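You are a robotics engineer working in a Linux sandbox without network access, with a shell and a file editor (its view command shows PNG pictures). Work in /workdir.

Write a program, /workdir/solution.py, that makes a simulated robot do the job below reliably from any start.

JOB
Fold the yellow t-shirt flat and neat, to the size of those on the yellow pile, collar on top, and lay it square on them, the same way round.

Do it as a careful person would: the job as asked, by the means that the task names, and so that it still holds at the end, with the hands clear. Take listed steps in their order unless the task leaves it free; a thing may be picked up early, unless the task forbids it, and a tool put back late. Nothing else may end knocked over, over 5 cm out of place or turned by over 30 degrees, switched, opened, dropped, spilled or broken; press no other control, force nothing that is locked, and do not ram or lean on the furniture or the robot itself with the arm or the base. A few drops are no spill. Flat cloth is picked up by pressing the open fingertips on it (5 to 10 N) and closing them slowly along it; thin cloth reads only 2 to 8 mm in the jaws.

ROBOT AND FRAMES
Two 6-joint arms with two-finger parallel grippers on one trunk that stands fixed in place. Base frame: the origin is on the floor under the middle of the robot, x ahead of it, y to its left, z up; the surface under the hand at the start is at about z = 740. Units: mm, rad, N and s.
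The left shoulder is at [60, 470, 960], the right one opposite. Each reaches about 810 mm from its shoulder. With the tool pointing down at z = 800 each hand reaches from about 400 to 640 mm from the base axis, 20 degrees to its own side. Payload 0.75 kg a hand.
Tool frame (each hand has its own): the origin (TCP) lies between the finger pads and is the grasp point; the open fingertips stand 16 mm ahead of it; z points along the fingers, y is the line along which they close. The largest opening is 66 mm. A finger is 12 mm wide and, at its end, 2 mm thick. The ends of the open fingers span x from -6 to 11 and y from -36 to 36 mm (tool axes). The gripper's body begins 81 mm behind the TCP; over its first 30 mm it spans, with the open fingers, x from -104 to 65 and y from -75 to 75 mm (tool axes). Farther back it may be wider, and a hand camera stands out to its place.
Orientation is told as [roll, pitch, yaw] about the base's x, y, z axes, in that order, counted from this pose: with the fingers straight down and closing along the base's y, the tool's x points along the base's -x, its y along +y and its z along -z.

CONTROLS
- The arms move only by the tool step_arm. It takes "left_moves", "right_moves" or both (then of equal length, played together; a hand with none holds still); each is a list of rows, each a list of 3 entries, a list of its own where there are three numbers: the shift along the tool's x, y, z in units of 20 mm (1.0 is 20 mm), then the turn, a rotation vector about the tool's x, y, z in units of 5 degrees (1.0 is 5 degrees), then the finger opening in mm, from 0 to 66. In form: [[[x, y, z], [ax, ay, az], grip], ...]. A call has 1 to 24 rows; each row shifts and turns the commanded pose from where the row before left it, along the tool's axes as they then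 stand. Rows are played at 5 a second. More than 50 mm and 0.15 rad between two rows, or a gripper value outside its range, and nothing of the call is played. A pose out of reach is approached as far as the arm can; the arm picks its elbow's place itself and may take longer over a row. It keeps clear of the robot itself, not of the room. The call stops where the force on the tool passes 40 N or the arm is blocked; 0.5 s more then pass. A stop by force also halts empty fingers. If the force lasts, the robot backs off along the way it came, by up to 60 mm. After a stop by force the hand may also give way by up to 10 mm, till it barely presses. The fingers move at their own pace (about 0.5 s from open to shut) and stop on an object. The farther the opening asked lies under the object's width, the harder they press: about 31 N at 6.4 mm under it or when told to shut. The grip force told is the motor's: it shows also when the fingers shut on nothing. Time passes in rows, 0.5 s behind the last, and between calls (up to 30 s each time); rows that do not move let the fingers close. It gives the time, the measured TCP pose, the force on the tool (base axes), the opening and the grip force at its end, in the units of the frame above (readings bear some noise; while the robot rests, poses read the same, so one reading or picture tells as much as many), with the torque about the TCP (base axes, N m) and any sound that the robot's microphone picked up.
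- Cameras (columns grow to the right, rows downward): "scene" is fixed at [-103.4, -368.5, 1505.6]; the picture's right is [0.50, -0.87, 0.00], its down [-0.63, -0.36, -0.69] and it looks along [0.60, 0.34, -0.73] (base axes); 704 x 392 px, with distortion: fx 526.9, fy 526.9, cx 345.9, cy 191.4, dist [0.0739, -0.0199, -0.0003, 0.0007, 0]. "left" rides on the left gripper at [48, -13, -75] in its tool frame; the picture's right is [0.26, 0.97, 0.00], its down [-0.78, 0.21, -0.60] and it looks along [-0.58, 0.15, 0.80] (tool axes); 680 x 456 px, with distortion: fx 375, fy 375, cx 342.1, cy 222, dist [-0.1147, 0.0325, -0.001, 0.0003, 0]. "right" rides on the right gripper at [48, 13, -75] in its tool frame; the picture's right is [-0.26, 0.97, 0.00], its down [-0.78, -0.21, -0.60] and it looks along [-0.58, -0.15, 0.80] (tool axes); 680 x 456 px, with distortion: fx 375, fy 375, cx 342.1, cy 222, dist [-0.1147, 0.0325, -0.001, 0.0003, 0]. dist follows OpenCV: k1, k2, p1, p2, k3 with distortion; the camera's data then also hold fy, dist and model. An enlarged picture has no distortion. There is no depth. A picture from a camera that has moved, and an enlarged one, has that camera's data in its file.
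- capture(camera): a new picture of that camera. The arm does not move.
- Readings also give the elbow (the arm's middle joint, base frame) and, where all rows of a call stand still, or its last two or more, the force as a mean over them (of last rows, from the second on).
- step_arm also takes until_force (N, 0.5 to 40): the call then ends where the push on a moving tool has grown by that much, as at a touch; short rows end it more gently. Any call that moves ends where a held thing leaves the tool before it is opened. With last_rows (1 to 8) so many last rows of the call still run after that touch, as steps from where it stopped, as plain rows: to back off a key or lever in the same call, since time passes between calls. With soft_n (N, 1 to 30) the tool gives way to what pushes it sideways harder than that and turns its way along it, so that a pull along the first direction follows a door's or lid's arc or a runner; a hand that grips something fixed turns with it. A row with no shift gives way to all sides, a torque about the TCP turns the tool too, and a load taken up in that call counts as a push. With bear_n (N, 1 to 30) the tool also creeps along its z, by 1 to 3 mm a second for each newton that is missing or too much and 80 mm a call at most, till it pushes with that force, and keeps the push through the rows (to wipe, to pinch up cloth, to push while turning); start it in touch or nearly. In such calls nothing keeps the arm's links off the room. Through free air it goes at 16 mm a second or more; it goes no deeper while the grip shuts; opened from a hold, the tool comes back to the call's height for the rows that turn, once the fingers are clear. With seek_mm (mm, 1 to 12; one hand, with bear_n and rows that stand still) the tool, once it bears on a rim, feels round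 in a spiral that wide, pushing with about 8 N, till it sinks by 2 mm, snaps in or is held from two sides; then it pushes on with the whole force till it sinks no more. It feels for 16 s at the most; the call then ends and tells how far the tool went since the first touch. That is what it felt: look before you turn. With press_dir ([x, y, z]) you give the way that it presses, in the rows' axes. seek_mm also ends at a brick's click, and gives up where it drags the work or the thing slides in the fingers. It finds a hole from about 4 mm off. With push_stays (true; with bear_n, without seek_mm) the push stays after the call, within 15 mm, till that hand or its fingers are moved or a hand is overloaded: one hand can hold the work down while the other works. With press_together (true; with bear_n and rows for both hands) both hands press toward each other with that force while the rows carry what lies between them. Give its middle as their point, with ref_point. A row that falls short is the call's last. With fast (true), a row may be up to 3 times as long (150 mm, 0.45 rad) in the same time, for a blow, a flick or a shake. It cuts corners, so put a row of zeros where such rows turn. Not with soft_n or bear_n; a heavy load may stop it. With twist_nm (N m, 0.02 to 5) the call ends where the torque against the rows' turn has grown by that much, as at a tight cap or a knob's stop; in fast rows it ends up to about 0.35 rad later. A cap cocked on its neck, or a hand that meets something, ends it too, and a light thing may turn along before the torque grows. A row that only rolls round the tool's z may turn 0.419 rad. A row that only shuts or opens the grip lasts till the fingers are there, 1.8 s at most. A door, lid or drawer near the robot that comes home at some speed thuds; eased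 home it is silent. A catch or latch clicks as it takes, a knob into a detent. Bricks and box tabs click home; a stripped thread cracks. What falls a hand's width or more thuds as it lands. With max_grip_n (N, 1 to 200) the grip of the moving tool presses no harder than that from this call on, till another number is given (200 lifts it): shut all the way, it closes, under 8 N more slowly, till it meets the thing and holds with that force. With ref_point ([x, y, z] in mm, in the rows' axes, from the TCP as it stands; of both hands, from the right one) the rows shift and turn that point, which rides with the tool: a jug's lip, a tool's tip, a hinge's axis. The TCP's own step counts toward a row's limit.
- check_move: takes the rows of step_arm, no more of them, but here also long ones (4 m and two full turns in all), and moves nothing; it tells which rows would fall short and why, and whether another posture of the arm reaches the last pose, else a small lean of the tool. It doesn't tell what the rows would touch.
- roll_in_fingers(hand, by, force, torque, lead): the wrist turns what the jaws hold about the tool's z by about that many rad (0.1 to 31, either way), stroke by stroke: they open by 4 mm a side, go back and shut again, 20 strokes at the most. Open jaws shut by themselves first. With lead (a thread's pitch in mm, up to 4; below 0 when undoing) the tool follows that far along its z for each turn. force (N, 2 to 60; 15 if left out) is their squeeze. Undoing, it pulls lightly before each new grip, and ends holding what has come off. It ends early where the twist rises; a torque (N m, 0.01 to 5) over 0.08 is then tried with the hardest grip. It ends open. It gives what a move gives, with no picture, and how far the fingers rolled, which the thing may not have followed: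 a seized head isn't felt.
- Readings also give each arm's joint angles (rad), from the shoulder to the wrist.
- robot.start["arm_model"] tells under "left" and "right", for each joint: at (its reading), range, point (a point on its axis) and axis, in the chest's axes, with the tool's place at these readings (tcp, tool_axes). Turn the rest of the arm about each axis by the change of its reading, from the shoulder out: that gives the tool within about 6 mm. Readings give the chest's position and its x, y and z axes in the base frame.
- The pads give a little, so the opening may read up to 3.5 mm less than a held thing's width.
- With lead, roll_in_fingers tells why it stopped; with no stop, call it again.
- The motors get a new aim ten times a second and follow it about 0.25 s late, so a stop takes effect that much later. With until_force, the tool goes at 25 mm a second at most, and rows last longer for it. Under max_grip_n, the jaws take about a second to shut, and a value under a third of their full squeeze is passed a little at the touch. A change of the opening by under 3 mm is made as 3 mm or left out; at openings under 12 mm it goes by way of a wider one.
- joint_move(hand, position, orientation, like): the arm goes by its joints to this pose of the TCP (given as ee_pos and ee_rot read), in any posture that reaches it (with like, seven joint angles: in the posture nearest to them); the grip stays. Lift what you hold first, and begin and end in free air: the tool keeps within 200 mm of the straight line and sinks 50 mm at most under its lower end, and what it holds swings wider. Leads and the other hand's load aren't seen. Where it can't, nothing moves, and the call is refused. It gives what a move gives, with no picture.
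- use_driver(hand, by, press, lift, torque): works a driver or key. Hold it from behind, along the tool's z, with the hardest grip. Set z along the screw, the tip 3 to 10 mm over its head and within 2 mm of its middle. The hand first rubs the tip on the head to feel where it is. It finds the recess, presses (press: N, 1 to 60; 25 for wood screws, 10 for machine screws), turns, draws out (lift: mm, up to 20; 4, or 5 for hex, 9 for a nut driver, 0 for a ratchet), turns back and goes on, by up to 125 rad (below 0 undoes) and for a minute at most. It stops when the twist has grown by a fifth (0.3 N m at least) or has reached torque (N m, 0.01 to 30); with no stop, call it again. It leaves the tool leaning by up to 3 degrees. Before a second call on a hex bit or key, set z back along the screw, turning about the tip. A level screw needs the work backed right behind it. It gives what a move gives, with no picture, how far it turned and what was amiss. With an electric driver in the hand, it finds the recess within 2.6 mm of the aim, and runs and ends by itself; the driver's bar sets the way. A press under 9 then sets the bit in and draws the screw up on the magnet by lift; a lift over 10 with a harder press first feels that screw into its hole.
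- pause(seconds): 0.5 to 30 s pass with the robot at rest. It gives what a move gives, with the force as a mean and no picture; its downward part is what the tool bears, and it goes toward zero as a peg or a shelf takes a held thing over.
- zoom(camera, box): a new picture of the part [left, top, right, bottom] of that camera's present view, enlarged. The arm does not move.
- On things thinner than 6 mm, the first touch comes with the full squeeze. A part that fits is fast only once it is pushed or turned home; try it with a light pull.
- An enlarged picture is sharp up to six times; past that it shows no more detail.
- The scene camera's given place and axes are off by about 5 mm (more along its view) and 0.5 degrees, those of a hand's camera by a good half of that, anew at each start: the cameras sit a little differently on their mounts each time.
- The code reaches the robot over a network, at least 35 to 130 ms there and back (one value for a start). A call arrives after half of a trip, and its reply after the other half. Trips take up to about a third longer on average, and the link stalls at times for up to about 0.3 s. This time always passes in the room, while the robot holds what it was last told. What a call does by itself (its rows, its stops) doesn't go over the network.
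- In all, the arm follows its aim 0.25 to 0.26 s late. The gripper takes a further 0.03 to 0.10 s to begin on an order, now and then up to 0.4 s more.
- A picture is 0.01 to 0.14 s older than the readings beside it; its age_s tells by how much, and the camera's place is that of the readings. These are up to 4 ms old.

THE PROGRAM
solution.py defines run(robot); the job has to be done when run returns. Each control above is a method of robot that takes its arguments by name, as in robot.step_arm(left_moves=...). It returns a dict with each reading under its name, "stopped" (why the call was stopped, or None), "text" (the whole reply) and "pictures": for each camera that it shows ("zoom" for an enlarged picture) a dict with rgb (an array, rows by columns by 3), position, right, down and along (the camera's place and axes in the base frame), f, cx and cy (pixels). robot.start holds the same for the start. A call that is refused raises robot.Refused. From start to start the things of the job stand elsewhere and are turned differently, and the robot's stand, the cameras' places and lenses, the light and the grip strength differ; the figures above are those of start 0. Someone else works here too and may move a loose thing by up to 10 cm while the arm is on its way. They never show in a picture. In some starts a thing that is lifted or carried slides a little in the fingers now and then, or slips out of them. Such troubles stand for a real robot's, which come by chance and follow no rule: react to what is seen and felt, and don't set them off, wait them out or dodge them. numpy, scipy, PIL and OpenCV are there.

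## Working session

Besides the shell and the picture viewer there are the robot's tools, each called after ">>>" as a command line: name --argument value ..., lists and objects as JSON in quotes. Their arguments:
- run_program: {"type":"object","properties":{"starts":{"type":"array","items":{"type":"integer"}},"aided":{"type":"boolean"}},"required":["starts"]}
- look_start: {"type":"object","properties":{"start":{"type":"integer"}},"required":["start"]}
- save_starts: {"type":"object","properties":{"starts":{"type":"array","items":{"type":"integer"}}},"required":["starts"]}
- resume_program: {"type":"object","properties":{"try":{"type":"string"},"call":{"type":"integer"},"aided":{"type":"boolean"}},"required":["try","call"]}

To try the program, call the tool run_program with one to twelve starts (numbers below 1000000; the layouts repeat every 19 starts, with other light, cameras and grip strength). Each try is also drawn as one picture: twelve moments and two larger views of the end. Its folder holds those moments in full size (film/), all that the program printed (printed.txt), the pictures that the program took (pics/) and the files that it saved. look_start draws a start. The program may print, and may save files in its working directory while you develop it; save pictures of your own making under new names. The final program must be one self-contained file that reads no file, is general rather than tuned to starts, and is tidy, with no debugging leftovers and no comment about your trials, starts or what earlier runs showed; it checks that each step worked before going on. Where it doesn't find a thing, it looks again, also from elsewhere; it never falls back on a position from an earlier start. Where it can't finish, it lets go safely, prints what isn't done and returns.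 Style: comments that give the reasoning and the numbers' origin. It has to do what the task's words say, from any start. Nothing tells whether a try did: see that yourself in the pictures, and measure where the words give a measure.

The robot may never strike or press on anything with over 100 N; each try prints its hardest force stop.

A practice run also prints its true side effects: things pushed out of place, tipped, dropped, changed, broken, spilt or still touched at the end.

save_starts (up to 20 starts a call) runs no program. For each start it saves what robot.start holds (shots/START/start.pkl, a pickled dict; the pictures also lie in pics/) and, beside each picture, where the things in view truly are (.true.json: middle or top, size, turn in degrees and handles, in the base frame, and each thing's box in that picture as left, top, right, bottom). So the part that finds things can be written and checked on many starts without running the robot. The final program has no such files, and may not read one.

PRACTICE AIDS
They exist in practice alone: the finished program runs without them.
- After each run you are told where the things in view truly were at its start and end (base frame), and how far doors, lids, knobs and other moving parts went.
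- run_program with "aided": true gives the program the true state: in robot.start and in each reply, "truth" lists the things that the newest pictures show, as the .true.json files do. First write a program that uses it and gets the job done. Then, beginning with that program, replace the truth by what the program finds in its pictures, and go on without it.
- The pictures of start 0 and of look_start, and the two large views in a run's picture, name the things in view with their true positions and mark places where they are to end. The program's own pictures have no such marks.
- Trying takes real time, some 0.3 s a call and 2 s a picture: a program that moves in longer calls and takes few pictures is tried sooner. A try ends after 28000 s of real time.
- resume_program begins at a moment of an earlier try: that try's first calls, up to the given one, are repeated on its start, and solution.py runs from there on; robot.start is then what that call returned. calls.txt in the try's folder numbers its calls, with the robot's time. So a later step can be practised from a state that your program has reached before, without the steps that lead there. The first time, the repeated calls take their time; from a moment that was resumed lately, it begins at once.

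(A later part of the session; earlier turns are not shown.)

```bash
cd /workdir && sed -n 1,420p src/f_job.py
```

```text
# ----------------------------------------------------------------- the job

VAR = dict(d=30, inset=10, opening=46, glide=95, side_h=(395, 335))


def tip_grab(cloth, tip, depth=14):
    inward = cloth.inward(tip)
    return Grab(tip + depth * inward, across(inward))


def towing(start, goal, hitch):
    """The frames that a packet passes from start to goal, towed by its point `hitch`.

    Sliding on its whole underside, it trails like a cart whose axle lies
    behind its middle by (radius of gyration) squared over the hitch's distance.
    """
    axle = -hitch * (start.size @ start.size / 12) / (hitch @ hitch)
    first, last = start.place(axle), goal.place(axle)
    distance = length(last - first)   # the longer handle at the goal makes the last stretch the straightest
    controls = np.array([first, first + 0.3 * distance * unit(start.way(hitch)),
                         last - 0.45 * distance * unit(goal.way(hitch)), last])
    curve, shares = BPoly(controls[:, None], [0, 1]), np.linspace(0, 1, 13)
    ups = direction(heading(curve(shares, 1)) - heading(hitch))
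    return [Frame(point - Frame(point, up).way(axle), up, start.size) for point, up in zip(curve(shares), ups)]


class Job(Worker):
    """The steps of the job. Each begins by checking what the one before has left."""

    def __init__(self, robot):
        super().__init__(robot)
        # Four views of the table's middle, so that the fingers hide nothing.
        self.table_stops = [{arm: (x, y * arm.side - 30, 520) for arm in self.arms}
                            for x, y in ((500, 125), (400, 190))]
        self.more_stops = [{self.left: (330, 60, 560), self.right: (480, -400, 520)}]
        self.pile_mask = self.packet_size = None

    # Looking

    def yellow_things(self, top, least_area=8000):
        return pieces(top.cloth & (MAP[..., 1] < self.room.left + 15), least_area)

    def prepare(self):
        """Calibrate the arms on the shirt's weave, then find the table's edges and the pile."""
        views = []
        for stops in (self.table_stops, self.more_stops):
            views += self.views_from(stops)
            centres = [places(mask).mean(0) for view in views
                       for mask in self.yellow_things(TopView([view], 30), 5000)]
            # Both hands' cameras must get near it, so it has to lie between the arms.
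            centres = [centre for centre in centres if abs(centre[1]) < 270]
            if centres and self.calibrate(above(np.median(centres, axis=0), 22), views) > 0.6:
                break
        else:
            raise GiveUp("the shirt was not seen well enough to calibrate the arms; it is not folded")
        for x in (440, 330, 550):
            views += self.views_from([{self.right: (x, y, 500)} for y in (-330, -450)])
            top = TopView(views)
            self.room.near, self.room.left, self.room.right = top.table_edges()
            things = [Cloth(mask, top.red, top.relief(mask)) for mask in self.yellow_things(top)]
            if len(things) >= 2:
                break
        else:
            raise GiveUp("the shirt and the yellow pile were not both found; the shirt is not folded")
        # The pile is the one that fills its rectangle and shows the whole print.
        pile = max(things, key=lambda thing: thing.area / np.prod(thing.box(AHEAD[:2]).size) + 0.2 * thing.print_share)
        self.pile_mask, self.room.pile_height = pile.mask, np.median(pile.heights)
        self.room.pile = pile.box(AHEAD[:2])
        self.see_pile()

    def see_shirt(self):
        for stops in (self.table_stops, self.more_stops + self.table_stops):
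            top = self.look(stops)
            things = self.yellow_things(top)
            if len(things) >= 2:   # the pile lies apart, so a move of it can be followed
                self.pile_mask = max(things, key=lambda mask: np.sum(mask & self.pile_mask))
            top.cloth &= cv2.dilate(np.uint8(self.pile_mask), disc(6)) == 0
            for mask in self.yellow_things(top):
                return Cloth(mask, top.red, top.relief(mask))
        raise GiveUp("the shirt is no longer to be seen; it is not on the pile")

    def look_over_pile(self, height):
        """All the cloth at the pile, seen by the right hand from four sides."""
        self.motion.swing({self.left: self.left.rest})
        eyes = np.clip(self.room.pile.origin + [(70, 90), (70, -60), (-60, -60), (-60, 90)],
                       (320, self.room.right + 150), np.inf)
        top = self.look([{self.right: (x, y, 440)} for x, y in eyes], height)
        footprint = self.room.pile.outside(MAP[..., :2]) < 0
        things = [mask for mask in self.yellow_things(top) if np.any(mask & footprint)]
        if not things:
            raise Interrupted("the pile was not seen")
        mask = max(things, key=lambda mask: np.sum(mask & footprint))
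        return mask, top.red, top.relief(mask)

    def see_pile(self):
        """Measure the pile's top shirt. Its print lies toward the end without the collar."""
        mask, red, heights = self.look_over_pile(self.room.pile_height - 5)
        level = cv2.morphologyEx(np.uint8(mask & (heights > 0.65 * self.room.pile_height)), cv2.MORPH_OPEN, disc(10))
        for part in pieces(ndimage.binary_fill_holes(level), 20000):
            top = Cloth(part, red, heights)
            frame = top.box(AHEAD[:2])
            long_way = frame.axes[np.argmax(frame.size)]
            if top.print_share > 0.3:
                self.room.pile = top.box(long_way * np.sign(long_way @ (frame.origin - top.red.mean(0))))
                self.room.pile_height = np.median(top.heights)
                return
        raise Interrupted("the pile's top was not made out")

    # Spreading

    def spread_and_fold_first_side(self):
        """Hang the shirt by ever better points until it lies flat, face up, collar to the left.

        Hung by any tip, a true corner sinks lowest. Hung by both of these,
        one half falls open and shows a sleeve and the hem corner below it.
        Hung by those two, the whole shirt opens.
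        """
        blind_moves = side_moves = 0
        for _ in range(14):
            shirt = self.see_shirt()
            shape = shirt.flat_shape()
            side = self.open_side(shirt, shape) if side_moves < 3 else None
            try:
                if self.lies_flat(shirt, shape, 0.7 if side_moves < 2 else 0.4):
                    return self.fold_first_side(shirt, shape)
                if side and shape.up[1] > -0.3:
                    self.hang_by_side(shirt, shape, side)
                    blind_moves, side_moves = 0, side_moves + 1
                elif side:   # the collar lies to the right: bring its end round
                    self.drag_out(shirt, shirt.corner(shape.place(NECK, side), shape.up))
                    blind_moves = 1
                elif blind_moves % 3 and np.ptp(shirt.edge, axis=0) @ (1, 1) > 480:
                    self.hang_by_ends(shirt, again=blind_moves % 3 == 2)
                    blind_moves += 1
                else:   # the tip that sticks out most, best on the far side, where there is room
                    self.drag_out(shirt, max(shirt.edge, key=lambda p: length(p - shirt.centre) + 0.3 * p[0]))
                    blind_moves, side_moves = 1, 0
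            except Unreachable:
                blind_moves, side_moves = 0, 3
            except Interrupted as trouble:
                print(f"Looking again: {trouble}.")
        raise Untidy("the shirt would not lie flat")

    @staticmethod
    def side_corners(shirt, shape, side):
        return (shirt.corner(shape.place(SLEEVE, side), shape.way((0.4, 1), side)),
                shirt.corner(shape.place(HEM, side), shape.way((-1, 1), side)))

    def open_side(self, shirt, shape):
        """The side, 1 or -1, whose sleeve and hem corner lie nearest to their places, if any does."""
        if shirt.area < 0.55 * FLAT_AREA or shirt.agreement(shape.place(dotted(SHAPE))) < 0.35:
            return None
        misses = {}
        for side in (1, -1):
            sleeve, hem = self.side_corners(shirt, shape, side)
            miss = length(np.array([sleeve, hem]) - shape.place([SLEEVE, HEM], side))
            if np.all(miss < (80, 45)) and 305 < length(sleeve - hem) < 375:
                misses[side] = miss.sum()
        return min(misses, key=misses.get, default=None)

    @staticmethod
    def lies_flat(shirt, shape, agreement):
        """Face up, collar to the left, and the far half's hem corner and shoulder in place."""
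        lines = ([(0, 50), HEM, (100, 155)], [(412, 0), NECK, (398, 100)])
        return (shirt.print_share > 0.6 and shirt.area > 0.8 * FLAT_AREA and shape.up[1] > 0.7
                and all(shirt.agreement(shape.place(dotted(line), -1)) > agreement for line in lines))

    def drag_out(self, shirt, tip):
        """Hang the shirt by one tip and draw it out across the table, tip to the left."""
        grab, near = tip_grab(shirt, tip), max(300, self.room.near + 50)
        twist = wrap(np.radians(130) - heading(grab.spot - shirt.centre))
        ways = ([Station([(*grab.spot, 300)]), Station([(600, -210, 470)], share * twist / 2),
                 Station([(near / 2 + 290, -40, 210)], share * twist), Station([(near, 110, 12)], share * twist)]
                for share in (1, 0.5, 0))
        self.move_cloth(([grab], way) for way in ways)

    def hang_by_ends(self, shirt, again):
        """Hang it by its two ends or, if that has not opened it, by one and what then hung lowest."""
        edge = shirt.edge[::2]
        ends = edge[list(np.unravel_index(length(edge[:, None] - edge).argmax(), (len(edge),) * 2))]
        right, left = sorted(ends, key=lambda end: end @ (-0.3, 1))
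        if again:
            right = edge[np.argmax(np.abs((edge - left) @ across(unit(right - left))) + 0.3 * length(edge - left))]
        grabs = [tip_grab(shirt, left), tip_grab(shirt, right)]
        self.hang_and_lay(grabs, length(grabs[0].spot - grabs[1].spot) + 8, 390 if again else 340,
                          away=True, near=max(295, self.room.near + 40), left=self.room.left - 60)

    def hang_by_side(self, shirt, shape, side):
        """Laid back the way it came up, the shirt keeps its face; laid the other way, it turns over."""
        grabs = [tip_grab(shirt, corner) for corner in self.side_corners(shirt, shape, side)]
        # 345 mm is the way between the two pinches round the armpit, just taut.
        self.hang_and_lay(grabs, 345, np.array(VAR["side_h"]), away=(side < 0) == (shirt.print_share > 0.15),
                          near=max(250, self.room.near), left=min(135, self.room.left - 68), glide=VAR["glide"])

    def hang_and_lay(self, grabs, span, height, away, near, left, glide=0):
        """Hang the shirt between the hands and draw it down onto the table, away from the robot or toward it."""
        twist = wrap(np.pi / 2 - heading(grabs[0].spot - grabs[1].spot))
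        sense = 1 if away else -1

        def way(spare):
            first, last = (near + 0.6 * spare, 605 - spare)[::sense]

            def at(x, heights, **more):
                return Station([(x, y - 0.6 * spare, z) for y, z in zip((left, left - span), heights * np.ones(2))],
                               twist, **more)

            return [Station([(*grab.spot, 100) for grab in grabs]), at(last - 50 * sense, height),
                    at(first, height, step=80), *[at(first + glide * sense, height - glide)] * (glide > 0),
                    at(first + (120 + 0.3 * glide) * sense, 110, step=70), at(last - 65 * sense, 40),
                    at(last, 10, lean=(-0.6 * sense, 0), care=0.8, step=30)]

        self.move_cloth((grabs, way(spare)) for spare in (0, 25, 50))

    # Folding

    @property
    def widths(self):
        """The strip's width at the shoulders and at the hem.

        Soft folds spread by about 10 mm, and the hem half is to hide under the other.
        """
        return self.room.pile.size[1] - np.array([10, 25])

    def fold_first_side(self, shirt, shape):
        """Lift the far fold line and lay the shirt back face down, with that side folded on top."""
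        out = shape.way((0, -1))
        shoulder, hem = self.widths / 2 + ROLL
        neck = shirt.corner(shape.place(NECK, -1), shape.up, 25)
        corner = self.side_corners(shirt, shape, -1)[1]
        if length(corner - shape.place(HEM, -1)) > 22:   # it is tucked under
            corner = shape.place(HEM, -1)
        spots = [shirt.rim(neck + (shoulder - NECK[1]) * out, shape.up, 18),
                 shirt.rim(corner + (hem - HEM[1]) * out, -shape.up, 14)]
        self.hang_and_lay([Grab(spot, out) for spot in spots], length(spots[0] - spots[1]) + 15, 335,
                          away=False, near=max(280, self.room.near + 22), left=min(165, self.room.left - 33))

    def fold_second_side(self):
        """Carry the far sleeve and hem corner over to their mirror places."""
        shirt = self.see_shirt()
        rows = np.linspace(*np.percentile(shirt.points[:, 1], [8, 88]), 15)
        crease = np.array([shirt.rim(np.array([400, y]), -AHEAD[:2]) for y in rows])
        up = unit([np.polyfit(crease[:, 1], crease[:, 0], 1)[0], 1])
        out = -across(up)
        shape = Frame(shirt.rim(crease.mean(0) + self.widths.mean() / 2 * out, -up), up)
        sleeve = shirt.corner(shape.place(SLEEVE, -1), shape.way((0.2, -1)), 60)
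        hem = self.side_corners(shirt, shape, -1)[1]
        misses = length(np.array([sleeve, hem]) - shape.place([SLEEVE, HEM], -1))
        log("  first side", np.ptp(crease @ out), misses, shape.local(np.array([sleeve, hem])))
        require(shirt.print_share < 0.15 and np.ptp(crease @ out) < 18 and np.all(misses < (40, 30)),
                "the first side's fold is not straight and flat")
        grabs = [Grab(tip_grab(shirt, sleeve, 18).spot, out), Grab(hem + 14 * up - 13 * out, out)]
        flaps = [(grab.spot - crease.mean(0)) @ out - width for grab, width in zip(grabs, self.widths)]

        def at(share, rise, **more):   # the tuft in the jaws takes up 15 mm of each flap
            return Station([(*(grab.spot - share * (2 * flap - 2 * ROLL - 15) * out + taut * up), 14 + rise * flap)
                            for grab, flap, taut in zip(grabs, flaps, (4, -4))], step=25, **more)

        way = [at(0.2, 0.4), at(0.5, 0.55), at(0.8, 0.35), at(1, 0, lean=0.8 * out, care=1)]
        self.move_cloth([(grabs, way)])

    def fold_in_half(self):
        """Carry the hem's corners, pinched across the side folds, over to the shoulders."""
        shirt = self.see_shirt()
        strip = shirt.box(LEFT[:2])
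        up, left = strip.axes
        self.check_rectangle(shirt, strip, NECK[0], "the strip")
        edges = [shirt.rim(strip.place((35 - strip.size[0] / 2, 0)), side * left, 14) for side in (1, -1)]

        def option(inset):
            grabs = [Grab(shirt.rim(edge, -up, inset), left, 36) for edge in edges]
            # The fold moves half as far as the hem, and its roll takes up some cloth.
            travel = 2 * (strip.size[0] - (self.room.pile.size[0] - 29) - inset - 50)

            def at(share, height, **more):
                return Station([(*(grab.spot + share * travel * up + 3 * side * left), height)
                                for grab, side in zip(grabs, (1, -1))],
                               step=25, **more)

            return grabs, [at(0.2, 90), at(0.5, 150), at(0.78, 100), at(1, 28, lean=-0.8 * up, care=0.5)]

        self.move_cloth(map(option, range(25, 80, 10)))

    def check_rectangle(self, cloth, box, long, name):
        """The task's measures of neatness: size within 25 mm, nothing sticking out by 15 mm."""
        up, left = box.axes
        bulges = []
        for outward, along, (depth, breadth) in ((left, up, box.size[::-1]), (-left, up, box.size[::-1]),
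                                                 (-up, left, box.size)):
            rims = [cloth.rim(box.origin + share * breadth * along, outward) for share in np.linspace(-0.35, 0.35, 9)]
            bulges.append(depth / 2 - np.median((rims - box.origin) @ outward))
        log("  RECT", name, box.origin, np.degrees(heading(box.up)).round(), box.size, "bulges", np.array(bulges),
            "fill", round(cloth.area / np.prod(box.size), 2))
        require(np.all(np.abs(box.size - (long, self.room.pile.size[1])) < 25 + VAR.get("lax", 0)), f"{name} is not of the right size")
        require(max(bulges) < 15 + VAR.get("lax", 0), f"something sticks out of {name}")

    # Stacking

    def hitch(self, size, end):
        """The right-hand corner of the collar end (1) or of the folded end (-1), as pinched."""
        return np.array([end * (size[0] / 2 - (34 if end > 0 else 14)), 12 - size[1] / 2])

    def towing_cost(self, packet, end):
        """The sharpest bend on the way to the pile, in rad per 100 mm; bends on the pile count double."""
        frames = towing(packet, self.room.pile, self.hitch(packet.size, end))
        corners = np.array([frame.corners() for frame in frames])
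        hands = np.array([frame.place(self.hitch(packet.size, end)) for frame in frames])
        if corners[..., 0].min() < self.room.near - 40 or hands[:, 0].min() < min(250, hands[-1, 0]):
            return np.inf
        centres, ups = np.array([frame.origin for frame in frames]), np.array([frame.up for frame in frames])
        bends = 100 * np.abs(wrap(np.diff(heading(ups)))) / length(np.diff(centres, axis=0))
        return np.max(bends * np.linspace(1, 2, len(bends)))

    def runways(self, size):
        """Places on the bare table from which the packet can be towed onto the pile, best first."""
        options = []
        for x, y, angle in itertools.product(range(340, 581, 20), range(-190, 61, 25), range(-60, 61, 10)):
            packet = Frame(np.array([x, y], float), direction(np.radians(angle)), size)
            corners = packet.corners()
            # Both hands must reach their corner, and above the place where the packet first touches.
            hands = [packet.place([(-size[0] / 2, size[1] / 2), (170, size[1] / 2)], arm.side) for arm in self.arms]
            stretch = max(length(spots - arm.shoulder[:2]).max() for arm, spots in zip(self.arms, hands))
            if (stretch < 740 and corners[:, 0].min() > max(self.room.near - 10, 228)
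                    and corners[:, 1].max() < self.room.left - 50
                    and self.room.pile.outside(dotted(corners[[0, 1, 2, 3, 0]]) + 25 * packet.up).min() > 40):
                cost = min(self.towing_cost(packet, end) for end in (1, -1))
                options.append((cost + 0.002 * abs(angle) + 0.002 * max(stretch - 680, 0), packet))
        return [packet for cost, packet in sorted(options, key=lambda option: option[0]) if cost < np.inf]

    def turn_over(self):
        """Lift the packet by the ends of its fold and lay it down face up, ready for towing."""
        self.see_pile()
        shirt = self.see_shirt()
        packet = shirt.box(LEFT[:2])
        self.check_rectangle(shirt, packet, self.room.pile.size[0], "the packet")
        grabs = []
        for side in (-1, 1):   # face down, the far corner is the left one
            outward = unit(packet.way((-1, 1), side))
            corner = shirt.corner(packet.place(packet.size / 2 * (-1, side)), outward)
            spot = shirt.rim(shirt.rim(corner + 25 * packet.up, packet.way((0, side)), VAR["d"]), -packet.up, VAR["inset"])
            grabs.append(Grab(spot, packet.up, VAR["opening"]))
        half, drop = length(grabs[0].spot - grabs[1].spot) / 2 + 4, packet.size[0]

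        def way(goal):
            twist = wrap(heading(goal.up) - heading(-packet.up))

            def at(ahead, height, **more):
                return Station([(*goal.place((ahead + 8 - drop / 2, half), side), height) for side in (1, -1)],
                               twist, step=25, **more)

            lifts = [Station([(*(grab.spot + packet.way((ahead, 4), side)), height)
                              for grab, side in zip(grabs, (-1, 1))], step=25)
                     for ahead, height in ((0, 110), (30, drop + 30))]
            return lifts + [at(280, drop + 30), at(200, 0.85 * drop), at(110, 0.55 * drop),
                            at(45, 60, lean=0.6 * goal.up, care=0.5), at(0, 26, lean=0.9 * goal.up, care=1)]

        self.move_cloth((grabs, way(goal)) for goal in self.runways(packet.size)[:30:3])

    def tow_onto_pile(self):
        """Draw the packet up onto the pile by a corner; only the right arm reaches there."""
        shirt = self.see_shirt()
        require(shirt.print_share > 0.6, "the packet does not lie face up")
        packet = shirt.box(shirt.centre - shirt.red.mean(0))
        self.check_rectangle(shirt, packet, self.room.pile.size[0], "the packet")
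        end = min((1, -1), key=lambda end: self.towing_cost(packet, end))
        outward = unit(packet.way((0.7 if end > 0 else -1, -1)))
        grab = Grab(shirt.corner(packet.place(self.hitch(packet.size, end)), outward) - 15 * outward, outward, 46)
        hitch = packet.local(grab.spot)
        frames = towing(packet, self.room.pile, hitch)[1:]
        spots = np.array([frame.place(hitch) for frame in frames])
        heights = np.minimum.reduce([20 + 1.5 * length(spots - grab.spot),
                                     self.room.pile_height + np.minimum(20 + 0.6 * length(spots - spots[-1]), 75)])
        log("  TOW end", end, "cost", self.towing_cost(packet, end), "hitch", hitch)
        draw([spots], closed=False)
        self.packet_size = packet.size
        way = [Station([(*spot, height)], wrap(heading(frame.up) - heading(packet.up)), step=22)
               for frame, spot, height in zip(frames, spots, heights)]
        self.move_cloth([([grab], way)])

    def see_stack(self):
        """The shirt on the pile: what rises over the pile's top or lies beyond it."""
        mask, red, heights = self.look_over_pile(self.room.pile_height + 10)
        mask &= (heights > self.room.pile_height + 7) | (self.room.pile.outside(MAP[..., :2]) > 14)
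        parts = pieces(cv2.morphologyEx(np.uint8(ndimage.binary_fill_holes(mask)), cv2.MORPH_OPEN, disc(8)), 15000)
        require(parts, "the shirt is not on the pile")
        return Cloth(parts[0], red, heights)

    def square_up(self):
        for _ in range(3):
            shirt = self.see_stack()
            packet = shirt.box(self.room.pile.up)
            log("  STACK raw size", packet.size)
            packet.origin += (self.packet_size - packet.size)[0] / 2 * packet.up
            shift, twist = self.room.pile.origin - packet.origin, wrap(heading(self.room.pile.up) - heading(packet.up))
            log("  STACK off", self.room.pile.local(packet.origin), -np.degrees(twist).round(1))
            if length(shift) < 9 and abs(twist) < np.radians(4):
                return
            lever = np.clip(packet.size @ packet.size / 12 * twist / length(shift), -70, 70)
            spot = shirt.rim(packet.origin - lever * across(unit(shift)), unit(shift), 15)
            goal = self.room.pile.place(packet.local(spot))
            self.move_cloth([([Grab(spot, unit(shift), 44, self.room.pile_height)],
                              [Station([(*goal, self.room.pile_height + 20)], twist, step=10)])])
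```

```bash
cd /workdir && cat src/b_camera.py src/c_top.py src/d_shirt.py
```

```text
# ----------------------------------------------------------------- cameras

class View:
    """A picture, with its lens and the place that it was taken from."""

    def __init__(self, picture, arm=None):
        self.rgb = np.ascontiguousarray(picture["rgb"], np.uint8)
        self.lens = np.array([[picture["f"], 0, picture["cx"]],
                              [0, picture.get("fy", picture["f"]), picture["cy"]], [0, 0, 1]])
        self.dist = np.array(picture.get("dist", np.zeros(5)), float)
        self.position = np.array(picture["position"], float)
        self.axes = np.column_stack([picture["right"], picture["down"], picture["along"]])
        self.arm = arm
        if arm:
            tip, axes = arm.motors
            self.angles = arm.angles(arm.motors)
            self.on_tool = (axes.T @ (self.position - tip), axes.T @ self.axes)
            self.correct()

    def correct(self):
        """Place a hand camera by its arm's present calibration."""
        arm = self.arm
        tip, axes = arm.pose(self.angles + arm.offset)
        self.position = tip + axes @ (self.on_tool[0] + arm.mount[3:])
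        self.axes = axes @ turn(arm.mount[:3]) @ self.on_tool[1]

    def pixels(self, points):
        local = ((points - self.position) @ self.axes).astype(np.float32)
        depth = np.maximum(local[..., 2], 1)
        x, y = np.clip(local[..., 0] / depth, -3, 3), np.clip(local[..., 1] / depth, -3, 3)
        k1, k2, p1, p2, k3 = self.dist.tolist()
        r2 = x * x + y * y
        gain = 1 + r2 * (k1 + r2 * (k2 + r2 * k3))
        bent = np.stack([x * gain + 2 * p1 * x * y + p2 * (r2 + 2 * x * x),
                         y * gain + 2 * p2 * x * y + p1 * (r2 + 2 * y * y)], -1)
        bent[r2 > 2] = 9   # far outside the picture the lens formula folds back
        return (bent * self.lens.diagonal()[:2] + self.lens[:2, 2]).astype(np.float32)

    def sample(self, image, points):
        """The values of an image of this view where a grid of points shows."""
        return cv2.remap(image, self.pixels(points), None, cv2.INTER_LINEAR)

    def shows_past(self, balls, radius):
        """A mask of the pixels whose rays miss all the balls."""
        rows, columns = np.indices(self.rgb.shape[:2])
        rays = unit(np.dstack([columns, rows, np.ones(rows.shape)]) @ np.linalg.inv(self.lens).T @ self.axes.T)
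        offsets = balls - self.position
        return np.all(rays @ offsets.T < np.sqrt(np.maximum(length(offsets) ** 2 - radius ** 2, 0)), axis=-1)

    def colours(self):
        """Masks of the yellow cloth, of its red print and of the bare table."""
        smooth = cv2.GaussianBlur(self.rgb, (0, 0), 0.8).astype(np.float32)
        _, sat, val = cv2.split(cv2.cvtColor(smooth, cv2.COLOR_RGB2HSV))
        # The table is the bright grey thing in view: it gives the white balance.
        grey = sat < max(0.3, np.percentile(sat, 5) + 0.01)
        white = np.median(smooth[grey & (val >= np.percentile(val[grey], 75))], axis=0)
        hue, sat, val = cv2.split(cv2.cvtColor(smooth / np.maximum(white, 1), cv2.COLOR_RGB2HSV))
        yellow = (hue > 39) & (hue < 66) & (sat > 0.42) & (val > 0.2)   # wood lies below hue 39
        red = ((hue < 22) | (hue > 345)) & (sat > 0.5) & (val > 0.35)
        return yellow, red, (sat < 0.25) & (val > 0.6)

    def weave(self):
        """The cloth's fine pattern at an even contrast, stacked on its mask."""
        yellow, red, _ = self.colours()
        mask = cv2.morphologyEx(np.float32(yellow | red), cv2.MORPH_CLOSE, np.ones((9, 9)))
        mask = cv2.erode(mask, np.ones((3, 3)))

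        def blur(image, sigma):
            return cv2.GaussianBlur(image * mask, (0, 0), sigma) / (cv2.GaussianBlur(mask, (0, 0), sigma) + 1e-6)

        light = np.log(np.float32(self.rgb[..., :2]).mean(2) + 5)
        detail = blur(light, 0.7) - blur(light, 2.5)
        return np.dstack([mask * detail / np.sqrt(blur(detail ** 2, 2.5) + 1e-6), mask])


def grid(low, high, cell, z):
    """Points of a level plane; rows run along x and columns along y."""
    x, y = np.meshgrid(np.arange(low[0], high[0], cell), np.arange(low[1], high[1], cell), indexing="ij")
    return np.stack([x, y, np.full(x.shape, z)], -1).astype(float)


def camera_pose(arm, eye, target, yaw):
    """The pose whose camera sees the target between the open fingers.

    The camera is at eye, or as much nearer to the shoulder as reach demands.
    """
    lens = np.array([48, -13 * arm.side, -75 - TIP])   # from the task's camera data
    sight = unit([-0.55, 0.15 * arm.side, 0.82])
    rough = tool_axes(yaw, -0.6)
    for retreat in range(0, 240, 10):
        place = eye + retreat * unit(arm.shoulder - eye)
        now, wanted = rough @ sight, unit(target - place)
        axes = about(unit(np.cross(now, wanted)), np.arccos(np.clip(now @ wanted, -1, 1))) @ rough
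        if arm.allows(arm.angles((place - axes @ lens, axes)), 0.03):
            return place - axes @ lens, axes
    return None


def cloth_features(view):
    """SIFT features of the cloth's weave and print, and the rays to them.

    They are found in a top view, which makes far-apart views look alike.
    """
    points = grid((150, -660), (720, 240), 1.0, TABLE_Z + 35)
    yellow, red, _ = view.colours()
    mask = cv2.morphologyEx(view.sample(np.uint8(yellow | red), points), cv2.MORPH_CLOSE, np.ones((15, 15)))
    sift = cv2.SIFT_create(1200, contrastThreshold=0.005)
    keys, descriptors = sift.detectAndCompute(view.sample(view.rgb, points)[..., 1],
                                              cv2.erode(mask, np.ones((7, 7))))
    places = points[0, 0] + np.array([(k.pt[1], k.pt[0], 0) for k in keys]).reshape(-1, 3)
    rays = (places - view.position) @ view.axes
    return places[:, :2], descriptors, rays / np.linalg.norm(rays, axis=1, keepdims=True)


def match_views(views):
    """Rows of (view i, view j, ray in i, ray in j) for features seen twice."""
    features = [cloth_features(view) for view in views]
    matches = []
    for (i, a), (j, b) in itertools.combinations(enumerate(features), 2):
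        if min(len(a[0]), len(b[0])) < 10:
            continue
        pairs = np.array([(m.queryIdx, m.trainIdx) for m, second in cv2.BFMatcher().knnMatch(a[1], b[1], 2)
                          if m.distance < 0.72 * second.distance])
        if len(pairs) < 8:
            continue
        _, agree = cv2.estimateAffine2D(a[0][pairs[:, 0]], b[0][pairs[:, 1]], ransacReprojThreshold=6)
        pairs = pairs[agree.ravel() > 0]
        if len(pairs) >= 8:
            matches += [(i, j, a[2][m], b[2][n]) for m, n in pairs[::1 + len(pairs) // 25]]
    return matches


def fit_offsets(arms, views):
    """Set the joint offsets so that rays to the same feature meet.

    Returns the share of features whose rays then meet within 1.5 pixels.
    """
    matches = match_views(views)
    if sum(views[i].arm is not views[j].arm for i, j, _, _ in matches) < 30:
        return 0.0
    first, second, rays1, rays2 = (np.array(column) for column in zip(*matches))
    # Expected sizes: the wrist bears the task's 2 to 6 degrees, the long links
    # only its "some millimetres"; a camera's mount is off 0.3 degrees and 3 mm.
    spread = np.r_[np.radians([1, 0.5, 0.5, 3, 3, 3, 0.25, 0.25, 0.25]), 2, 2, 2]

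    def misses(x):
        for arm, values in zip(arms, x.reshape(2, -1) * spread):
            arm.offset, arm.mount = values[:6], values[6:]
        for view in views:
            view.correct()
        eyes, axes = np.array([v.position for v in views]), np.array([v.axes for v in views])
        u = np.einsum("nij,nj->ni", axes[first], rays1)
        v = np.einsum("nij,nj->ni", axes[second], rays2)
        base = eyes[second] - eyes[first]
        scale = np.sqrt((np.cross(base, u) ** 2 + np.cross(base, v) ** 2).sum(1)) + 1e-6
        return views[0].lens[0, 0] * (np.cross(u, v) * base).sum(1) / scale

    def residuals(x, knee):
        r = misses(x)   # beyond the knee, false matches count less and less
        return np.r_[0.5 * r / (1 + (r / knee) ** 2) ** 0.3, x]

    x = np.zeros(2 * len(spread))
    for knee in (10, 1):
        x = least_squares(residuals, x, args=(knee,), max_nfev=12).x
    return np.mean(np.abs(misses(x)) < 1.5)


def calibration_poses(arm, target):
    """Views of the target that between them work every joint of the arm."""
    # The camera's place from the target (ahead, to the arm's side, up) and
    # the hand's yaw from the arm's own heading.
    stations = [(-20, 170, 300, 0), (80, 130, 260, 70), (0, 20, 330, 120), (-40, 60, 450, 95),
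                (60, 30, 250, 10), (100, 200, 330, -60), (-50, 40, 260, -80), (30, 100, 480, -135)]
    poses = []
    for ahead, aside, up, yaw in stations:
        eye = target + [ahead, aside * arm.side, up]
        eye[:2] = np.clip(eye[:2], (300, -330), (560, 250))   # clear of the trunk and the walls
        poses.append(camera_pose(arm, eye, target, heading(eye - arm.shoulder) + arm.side * np.radians(yaw)))
    return [pose for pose in poses if pose]

# ---------------------------------------------------------------- top view

CELL = 2.0                             # mm; about the hand cameras' resolution
MAP_LOW = np.array([80.0, -740.0])     # the map spans all that the arms reach
MAP_HIGH = np.array([860.0, 340.0])
MAP = grid(MAP_LOW, MAP_HIGH, CELL, TABLE_Z)


def to_cells(xy):
    """Base-frame points as (column, row) of the map."""
    return ((np.asarray(xy) - MAP_LOW) / CELL)[..., ::-1]


def to_mm(cells):
    return np.asarray(cells, float)[..., ::-1] * CELL + MAP_LOW


def disc(radius):
    size = 2 * int(round(radius / CELL)) + 1
    return cv2.getStructuringElement(cv2.MORPH_ELLIPSE, (size, size))


def places(mask):
    return np.argwhere(mask) * CELL + MAP_LOW


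def outline(mask):
    contours, _ = cv2.findContours(np.uint8(mask), cv2.RETR_EXTERNAL, cv2.CHAIN_APPROX_NONE)
    return to_mm(max(contours, key=cv2.contourArea)[:, 0])


def pieces(mask, least_area):
    """The connected parts of a mask, the largest first."""
    labels, count = ndimage.label(mask)
    areas = np.bincount(labels.ravel(), minlength=count + 1) * CELL ** 2
    return [labels == i for i in np.argsort(-areas) if i and areas[i] >= least_area]


class TopView:
    """Several views merged on a level plane."""

    def __init__(self, views, height=3.0):
        self.views = views
        points = MAP + height * UP
        votes = sum(np.float32(view.sample(np.float32(np.dstack(view.colours())), points) > 0.5)
                    for view in views)
        yellow, red, table = votes.transpose(2, 0, 1)
        # Raised cloth hides table behind it, so one sight of bare table decides.
        cloth = cv2.morphologyEx(np.uint8((yellow + red > 0) & (table == 0)), cv2.MORPH_CLOSE, disc(4))
        self.cloth = cv2.morphologyEx(np.uint8(ndimage.binary_fill_holes(cloth)), cv2.MORPH_OPEN, disc(2)) > 0
        self.red = self.cloth & (red > yellow)
        self.table = table > 0

    def table_edges(self):
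        """The table's near x, left y and right y, from where it ends in the picture."""
        surface = pieces(cv2.morphologyEx(np.uint8(self.table | self.cloth), cv2.MORPH_OPEN, disc(6)), 0)[0]
        x, y = places(surface).T
        near = [x[y == column].min() for column in np.arange(-200, 121, 20) if np.any(y == column)]
        left = [y[x == row].max() for row in np.arange(340, 641, 20) if np.any(x == row)]
        right = [y[x == row].min() for row in np.arange(380, 541, 20) if np.any(x == row)]
        return np.median(near), np.percentile(left, 20), np.percentile(right, 70)

    def relief(self, mask):
        """Heights of the cloth: at each cell, where the views' weave agrees best."""
        rows, columns = ndimage.find_objects(cv2.dilate(np.uint8(mask), disc(10)))[0]
        points = MAP[rows, columns]
        weaves = [view.weave() for view in self.views]
        levels, scores = np.arange(-15.0, 100.0, 3.0), []
        for level in levels:
            seen = np.array([view.sample(weave, points + level * UP) for view, weave in zip(self.views, weaves)])
            pairs = cv2.GaussianBlur(seen.sum(0) ** 2 - (seen ** 2).sum(0), (0, 0), 3)
            scores.append(pairs[..., 0] / (pairs[..., 1] + 0.5))
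        scores = np.array(scores)
        peak = np.clip(scores.argmax(0), 1, len(levels) - 2)
        below, top, over = (np.take_along_axis(scores, peak[None] + i, 0)[0] for i in (-1, 0, 1))
        fine = np.clip((over - below) / (2 * np.maximum(2 * top - below - over, 1e-6)), -1, 1)
        # Cells without a clear match take the height of the nearest that has one.
        nearest = ndimage.distance_transform_edt(top < 0.17, return_distances=False, return_indices=True)
        heights = np.zeros(mask.shape, np.float32)
        heights[rows, columns] = ndimage.median_filter((levels[peak] + 3 * fine)[tuple(nearest)], 7)
        return heights * mask


# --------------------------------------------------------------- the shirt

# The shirt lying flat, measured in top views, in mm from the middle of its
# hem: (toward the collar, to one side).
HEM = (0, 155)
ARMPIT = (250, 153)
CUFF = (243, 188)
SLEEVE = (322, 238)
SHOULDER = (390, 122)
NECK = (427, 53)
PRINT = (283, 0)      # the middle of the red print on its front
PRINT_AREA = 3950.0
HALF_SHAPE = np.array([(0, 0), HEM, ARMPIT, CUFF, SLEEVE, SHOULDER, (412, 68), NECK, (413, 25), (412, 0)], float)
SHAPE = np.concatenate([HALF_SHAPE, HALF_SHAPE[-2:0:-1] * (1, -1)])
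FLAT_AREA = cv2.contourArea(np.float32(SHAPE))
ROLL = 3.0            # a fold is round: its edge lies this much short of its line


class Cloth:
    """A garment as it is seen from above."""

    def __init__(self, mask, red, heights):
        self.mask = mask
        self.points = places(mask)
        self.heights = heights[mask]
        self.edge = outline(mask)
        self.near_edge = cKDTree(self.edge)
        self.centre = self.points.mean(0)
        self.area = len(self.points) * CELL ** 2
        self.red = places(red & mask)
        self.print_share = len(self.red) * CELL ** 2 / PRINT_AREA

    def tips(self):
        """The outline's corners: places with cloth on less than 40 % of their surroundings."""
        share = cv2.filter2D(np.float32(self.mask), -1, disc(24) / disc(24).sum())
        columns, rows = np.int32(to_cells(self.edge)).T
        share = ndimage.gaussian_filter1d(share[rows, columns], 1.5, mode="wrap")
        return self.edge[(share < 0.4) & (share == ndimage.minimum_filter1d(share, 25, mode="wrap"))]

    def inward(self, spot):
        return unit(self.points[length(self.points - spot) < 40].mean(0) - spot)

    def corner(self, spot, outward, within=45):
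        """The outline's outermost point near a spot."""
        distances = length(self.edge - spot)
        near = self.edge[distances < max(within, distances.min() + 15)]
        return near[near @ outward > (near @ outward).max() - 2].mean(0)

    def rim(self, start, outward, inset=0.0):
        """Where the line from start leaves the cloth for good, less an inset."""
        offsets = self.points - start
        on_line = np.abs(offsets @ across(outward)) < 5
        require(on_line.any(), "the shirt does not lie as expected")
        return start + ((offsets[on_line] @ outward).max() - inset) * outward

    def height_at(self, spot):
        return np.median(self.heights[np.argsort(length(self.points - spot))[:150]])

    def agreement(self, points):
        """How well points run along the outline, from 0 to 1."""
        return np.mean(1 / (1 + (self.near_edge.query(points)[0] / 14) ** 4))

    def box(self, hint):
        """The smallest rectangle round the cloth, with its up nearest to the hint."""
        centre, _, angle = cv2.minAreaRect(np.float32(self.edge))
        ups = direction(np.radians(angle + np.arange(0, 360, 90)))
        frame = Frame(np.array(centre), ups[np.argmax(ups @ hint)])
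        frame.size = np.ptp(frame.local(self.edge), axis=0)
        return frame

    def flat_shape(self):
        """The frame in which the flat shape fits best, tried with each tip as a hem corner.

        Folds only take cloth inside the flat shape, so cloth beyond it counts against a fit.
        """
        dots, best = dotted(np.r_[SHAPE, SHAPE[:1]]), (-np.inf, Frame(self.centre, LEFT[:2]))
        for tip, side, swing in itertools.product(self.tips(), (1, -1), (-0.2, 0.0, 0.2)):
            frame = Frame(tip, direction(heading(self.inward(tip)) + side * np.pi / 4 + swing))
            frame.origin = tip - frame.way(HEM, side)
            for reach in np.linspace(35, 12, 12):   # draw the shape toward the nearest outline points
                placed = frame.place(dots)
                distances, nearest = self.near_edge.query(placed)
                weights = 1 / (1 + (distances / reach) ** 4)
                pivot = np.average(placed, 0, weights)
                pulls, levers = self.edge[nearest] - placed, across(placed - pivot)
                twist = weights @ (pulls * levers).sum(1) / (weights @ length(levers) ** 2)
                frame = Frame(frame.origin + np.average(pulls, 0, weights) + twist * across(frame.origin - pivot),
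                              direction(heading(frame.up) + twist))
            inside = cv2.fillPoly(np.zeros(self.mask.shape, np.uint8), [np.int32(to_cells(frame.place(SHAPE)))], 1)
            score = self.agreement(frame.place(dots)) - 2 * np.mean(inside[self.mask] == 0)
            if self.print_share > 0.5:
                score += 0.15 * np.exp(-(length(frame.place(PRINT) - self.red.mean(0)) / 50) ** 2)
            best = max(best, (score, frame), key=lambda fit: fit[0])
        return best[1]
```

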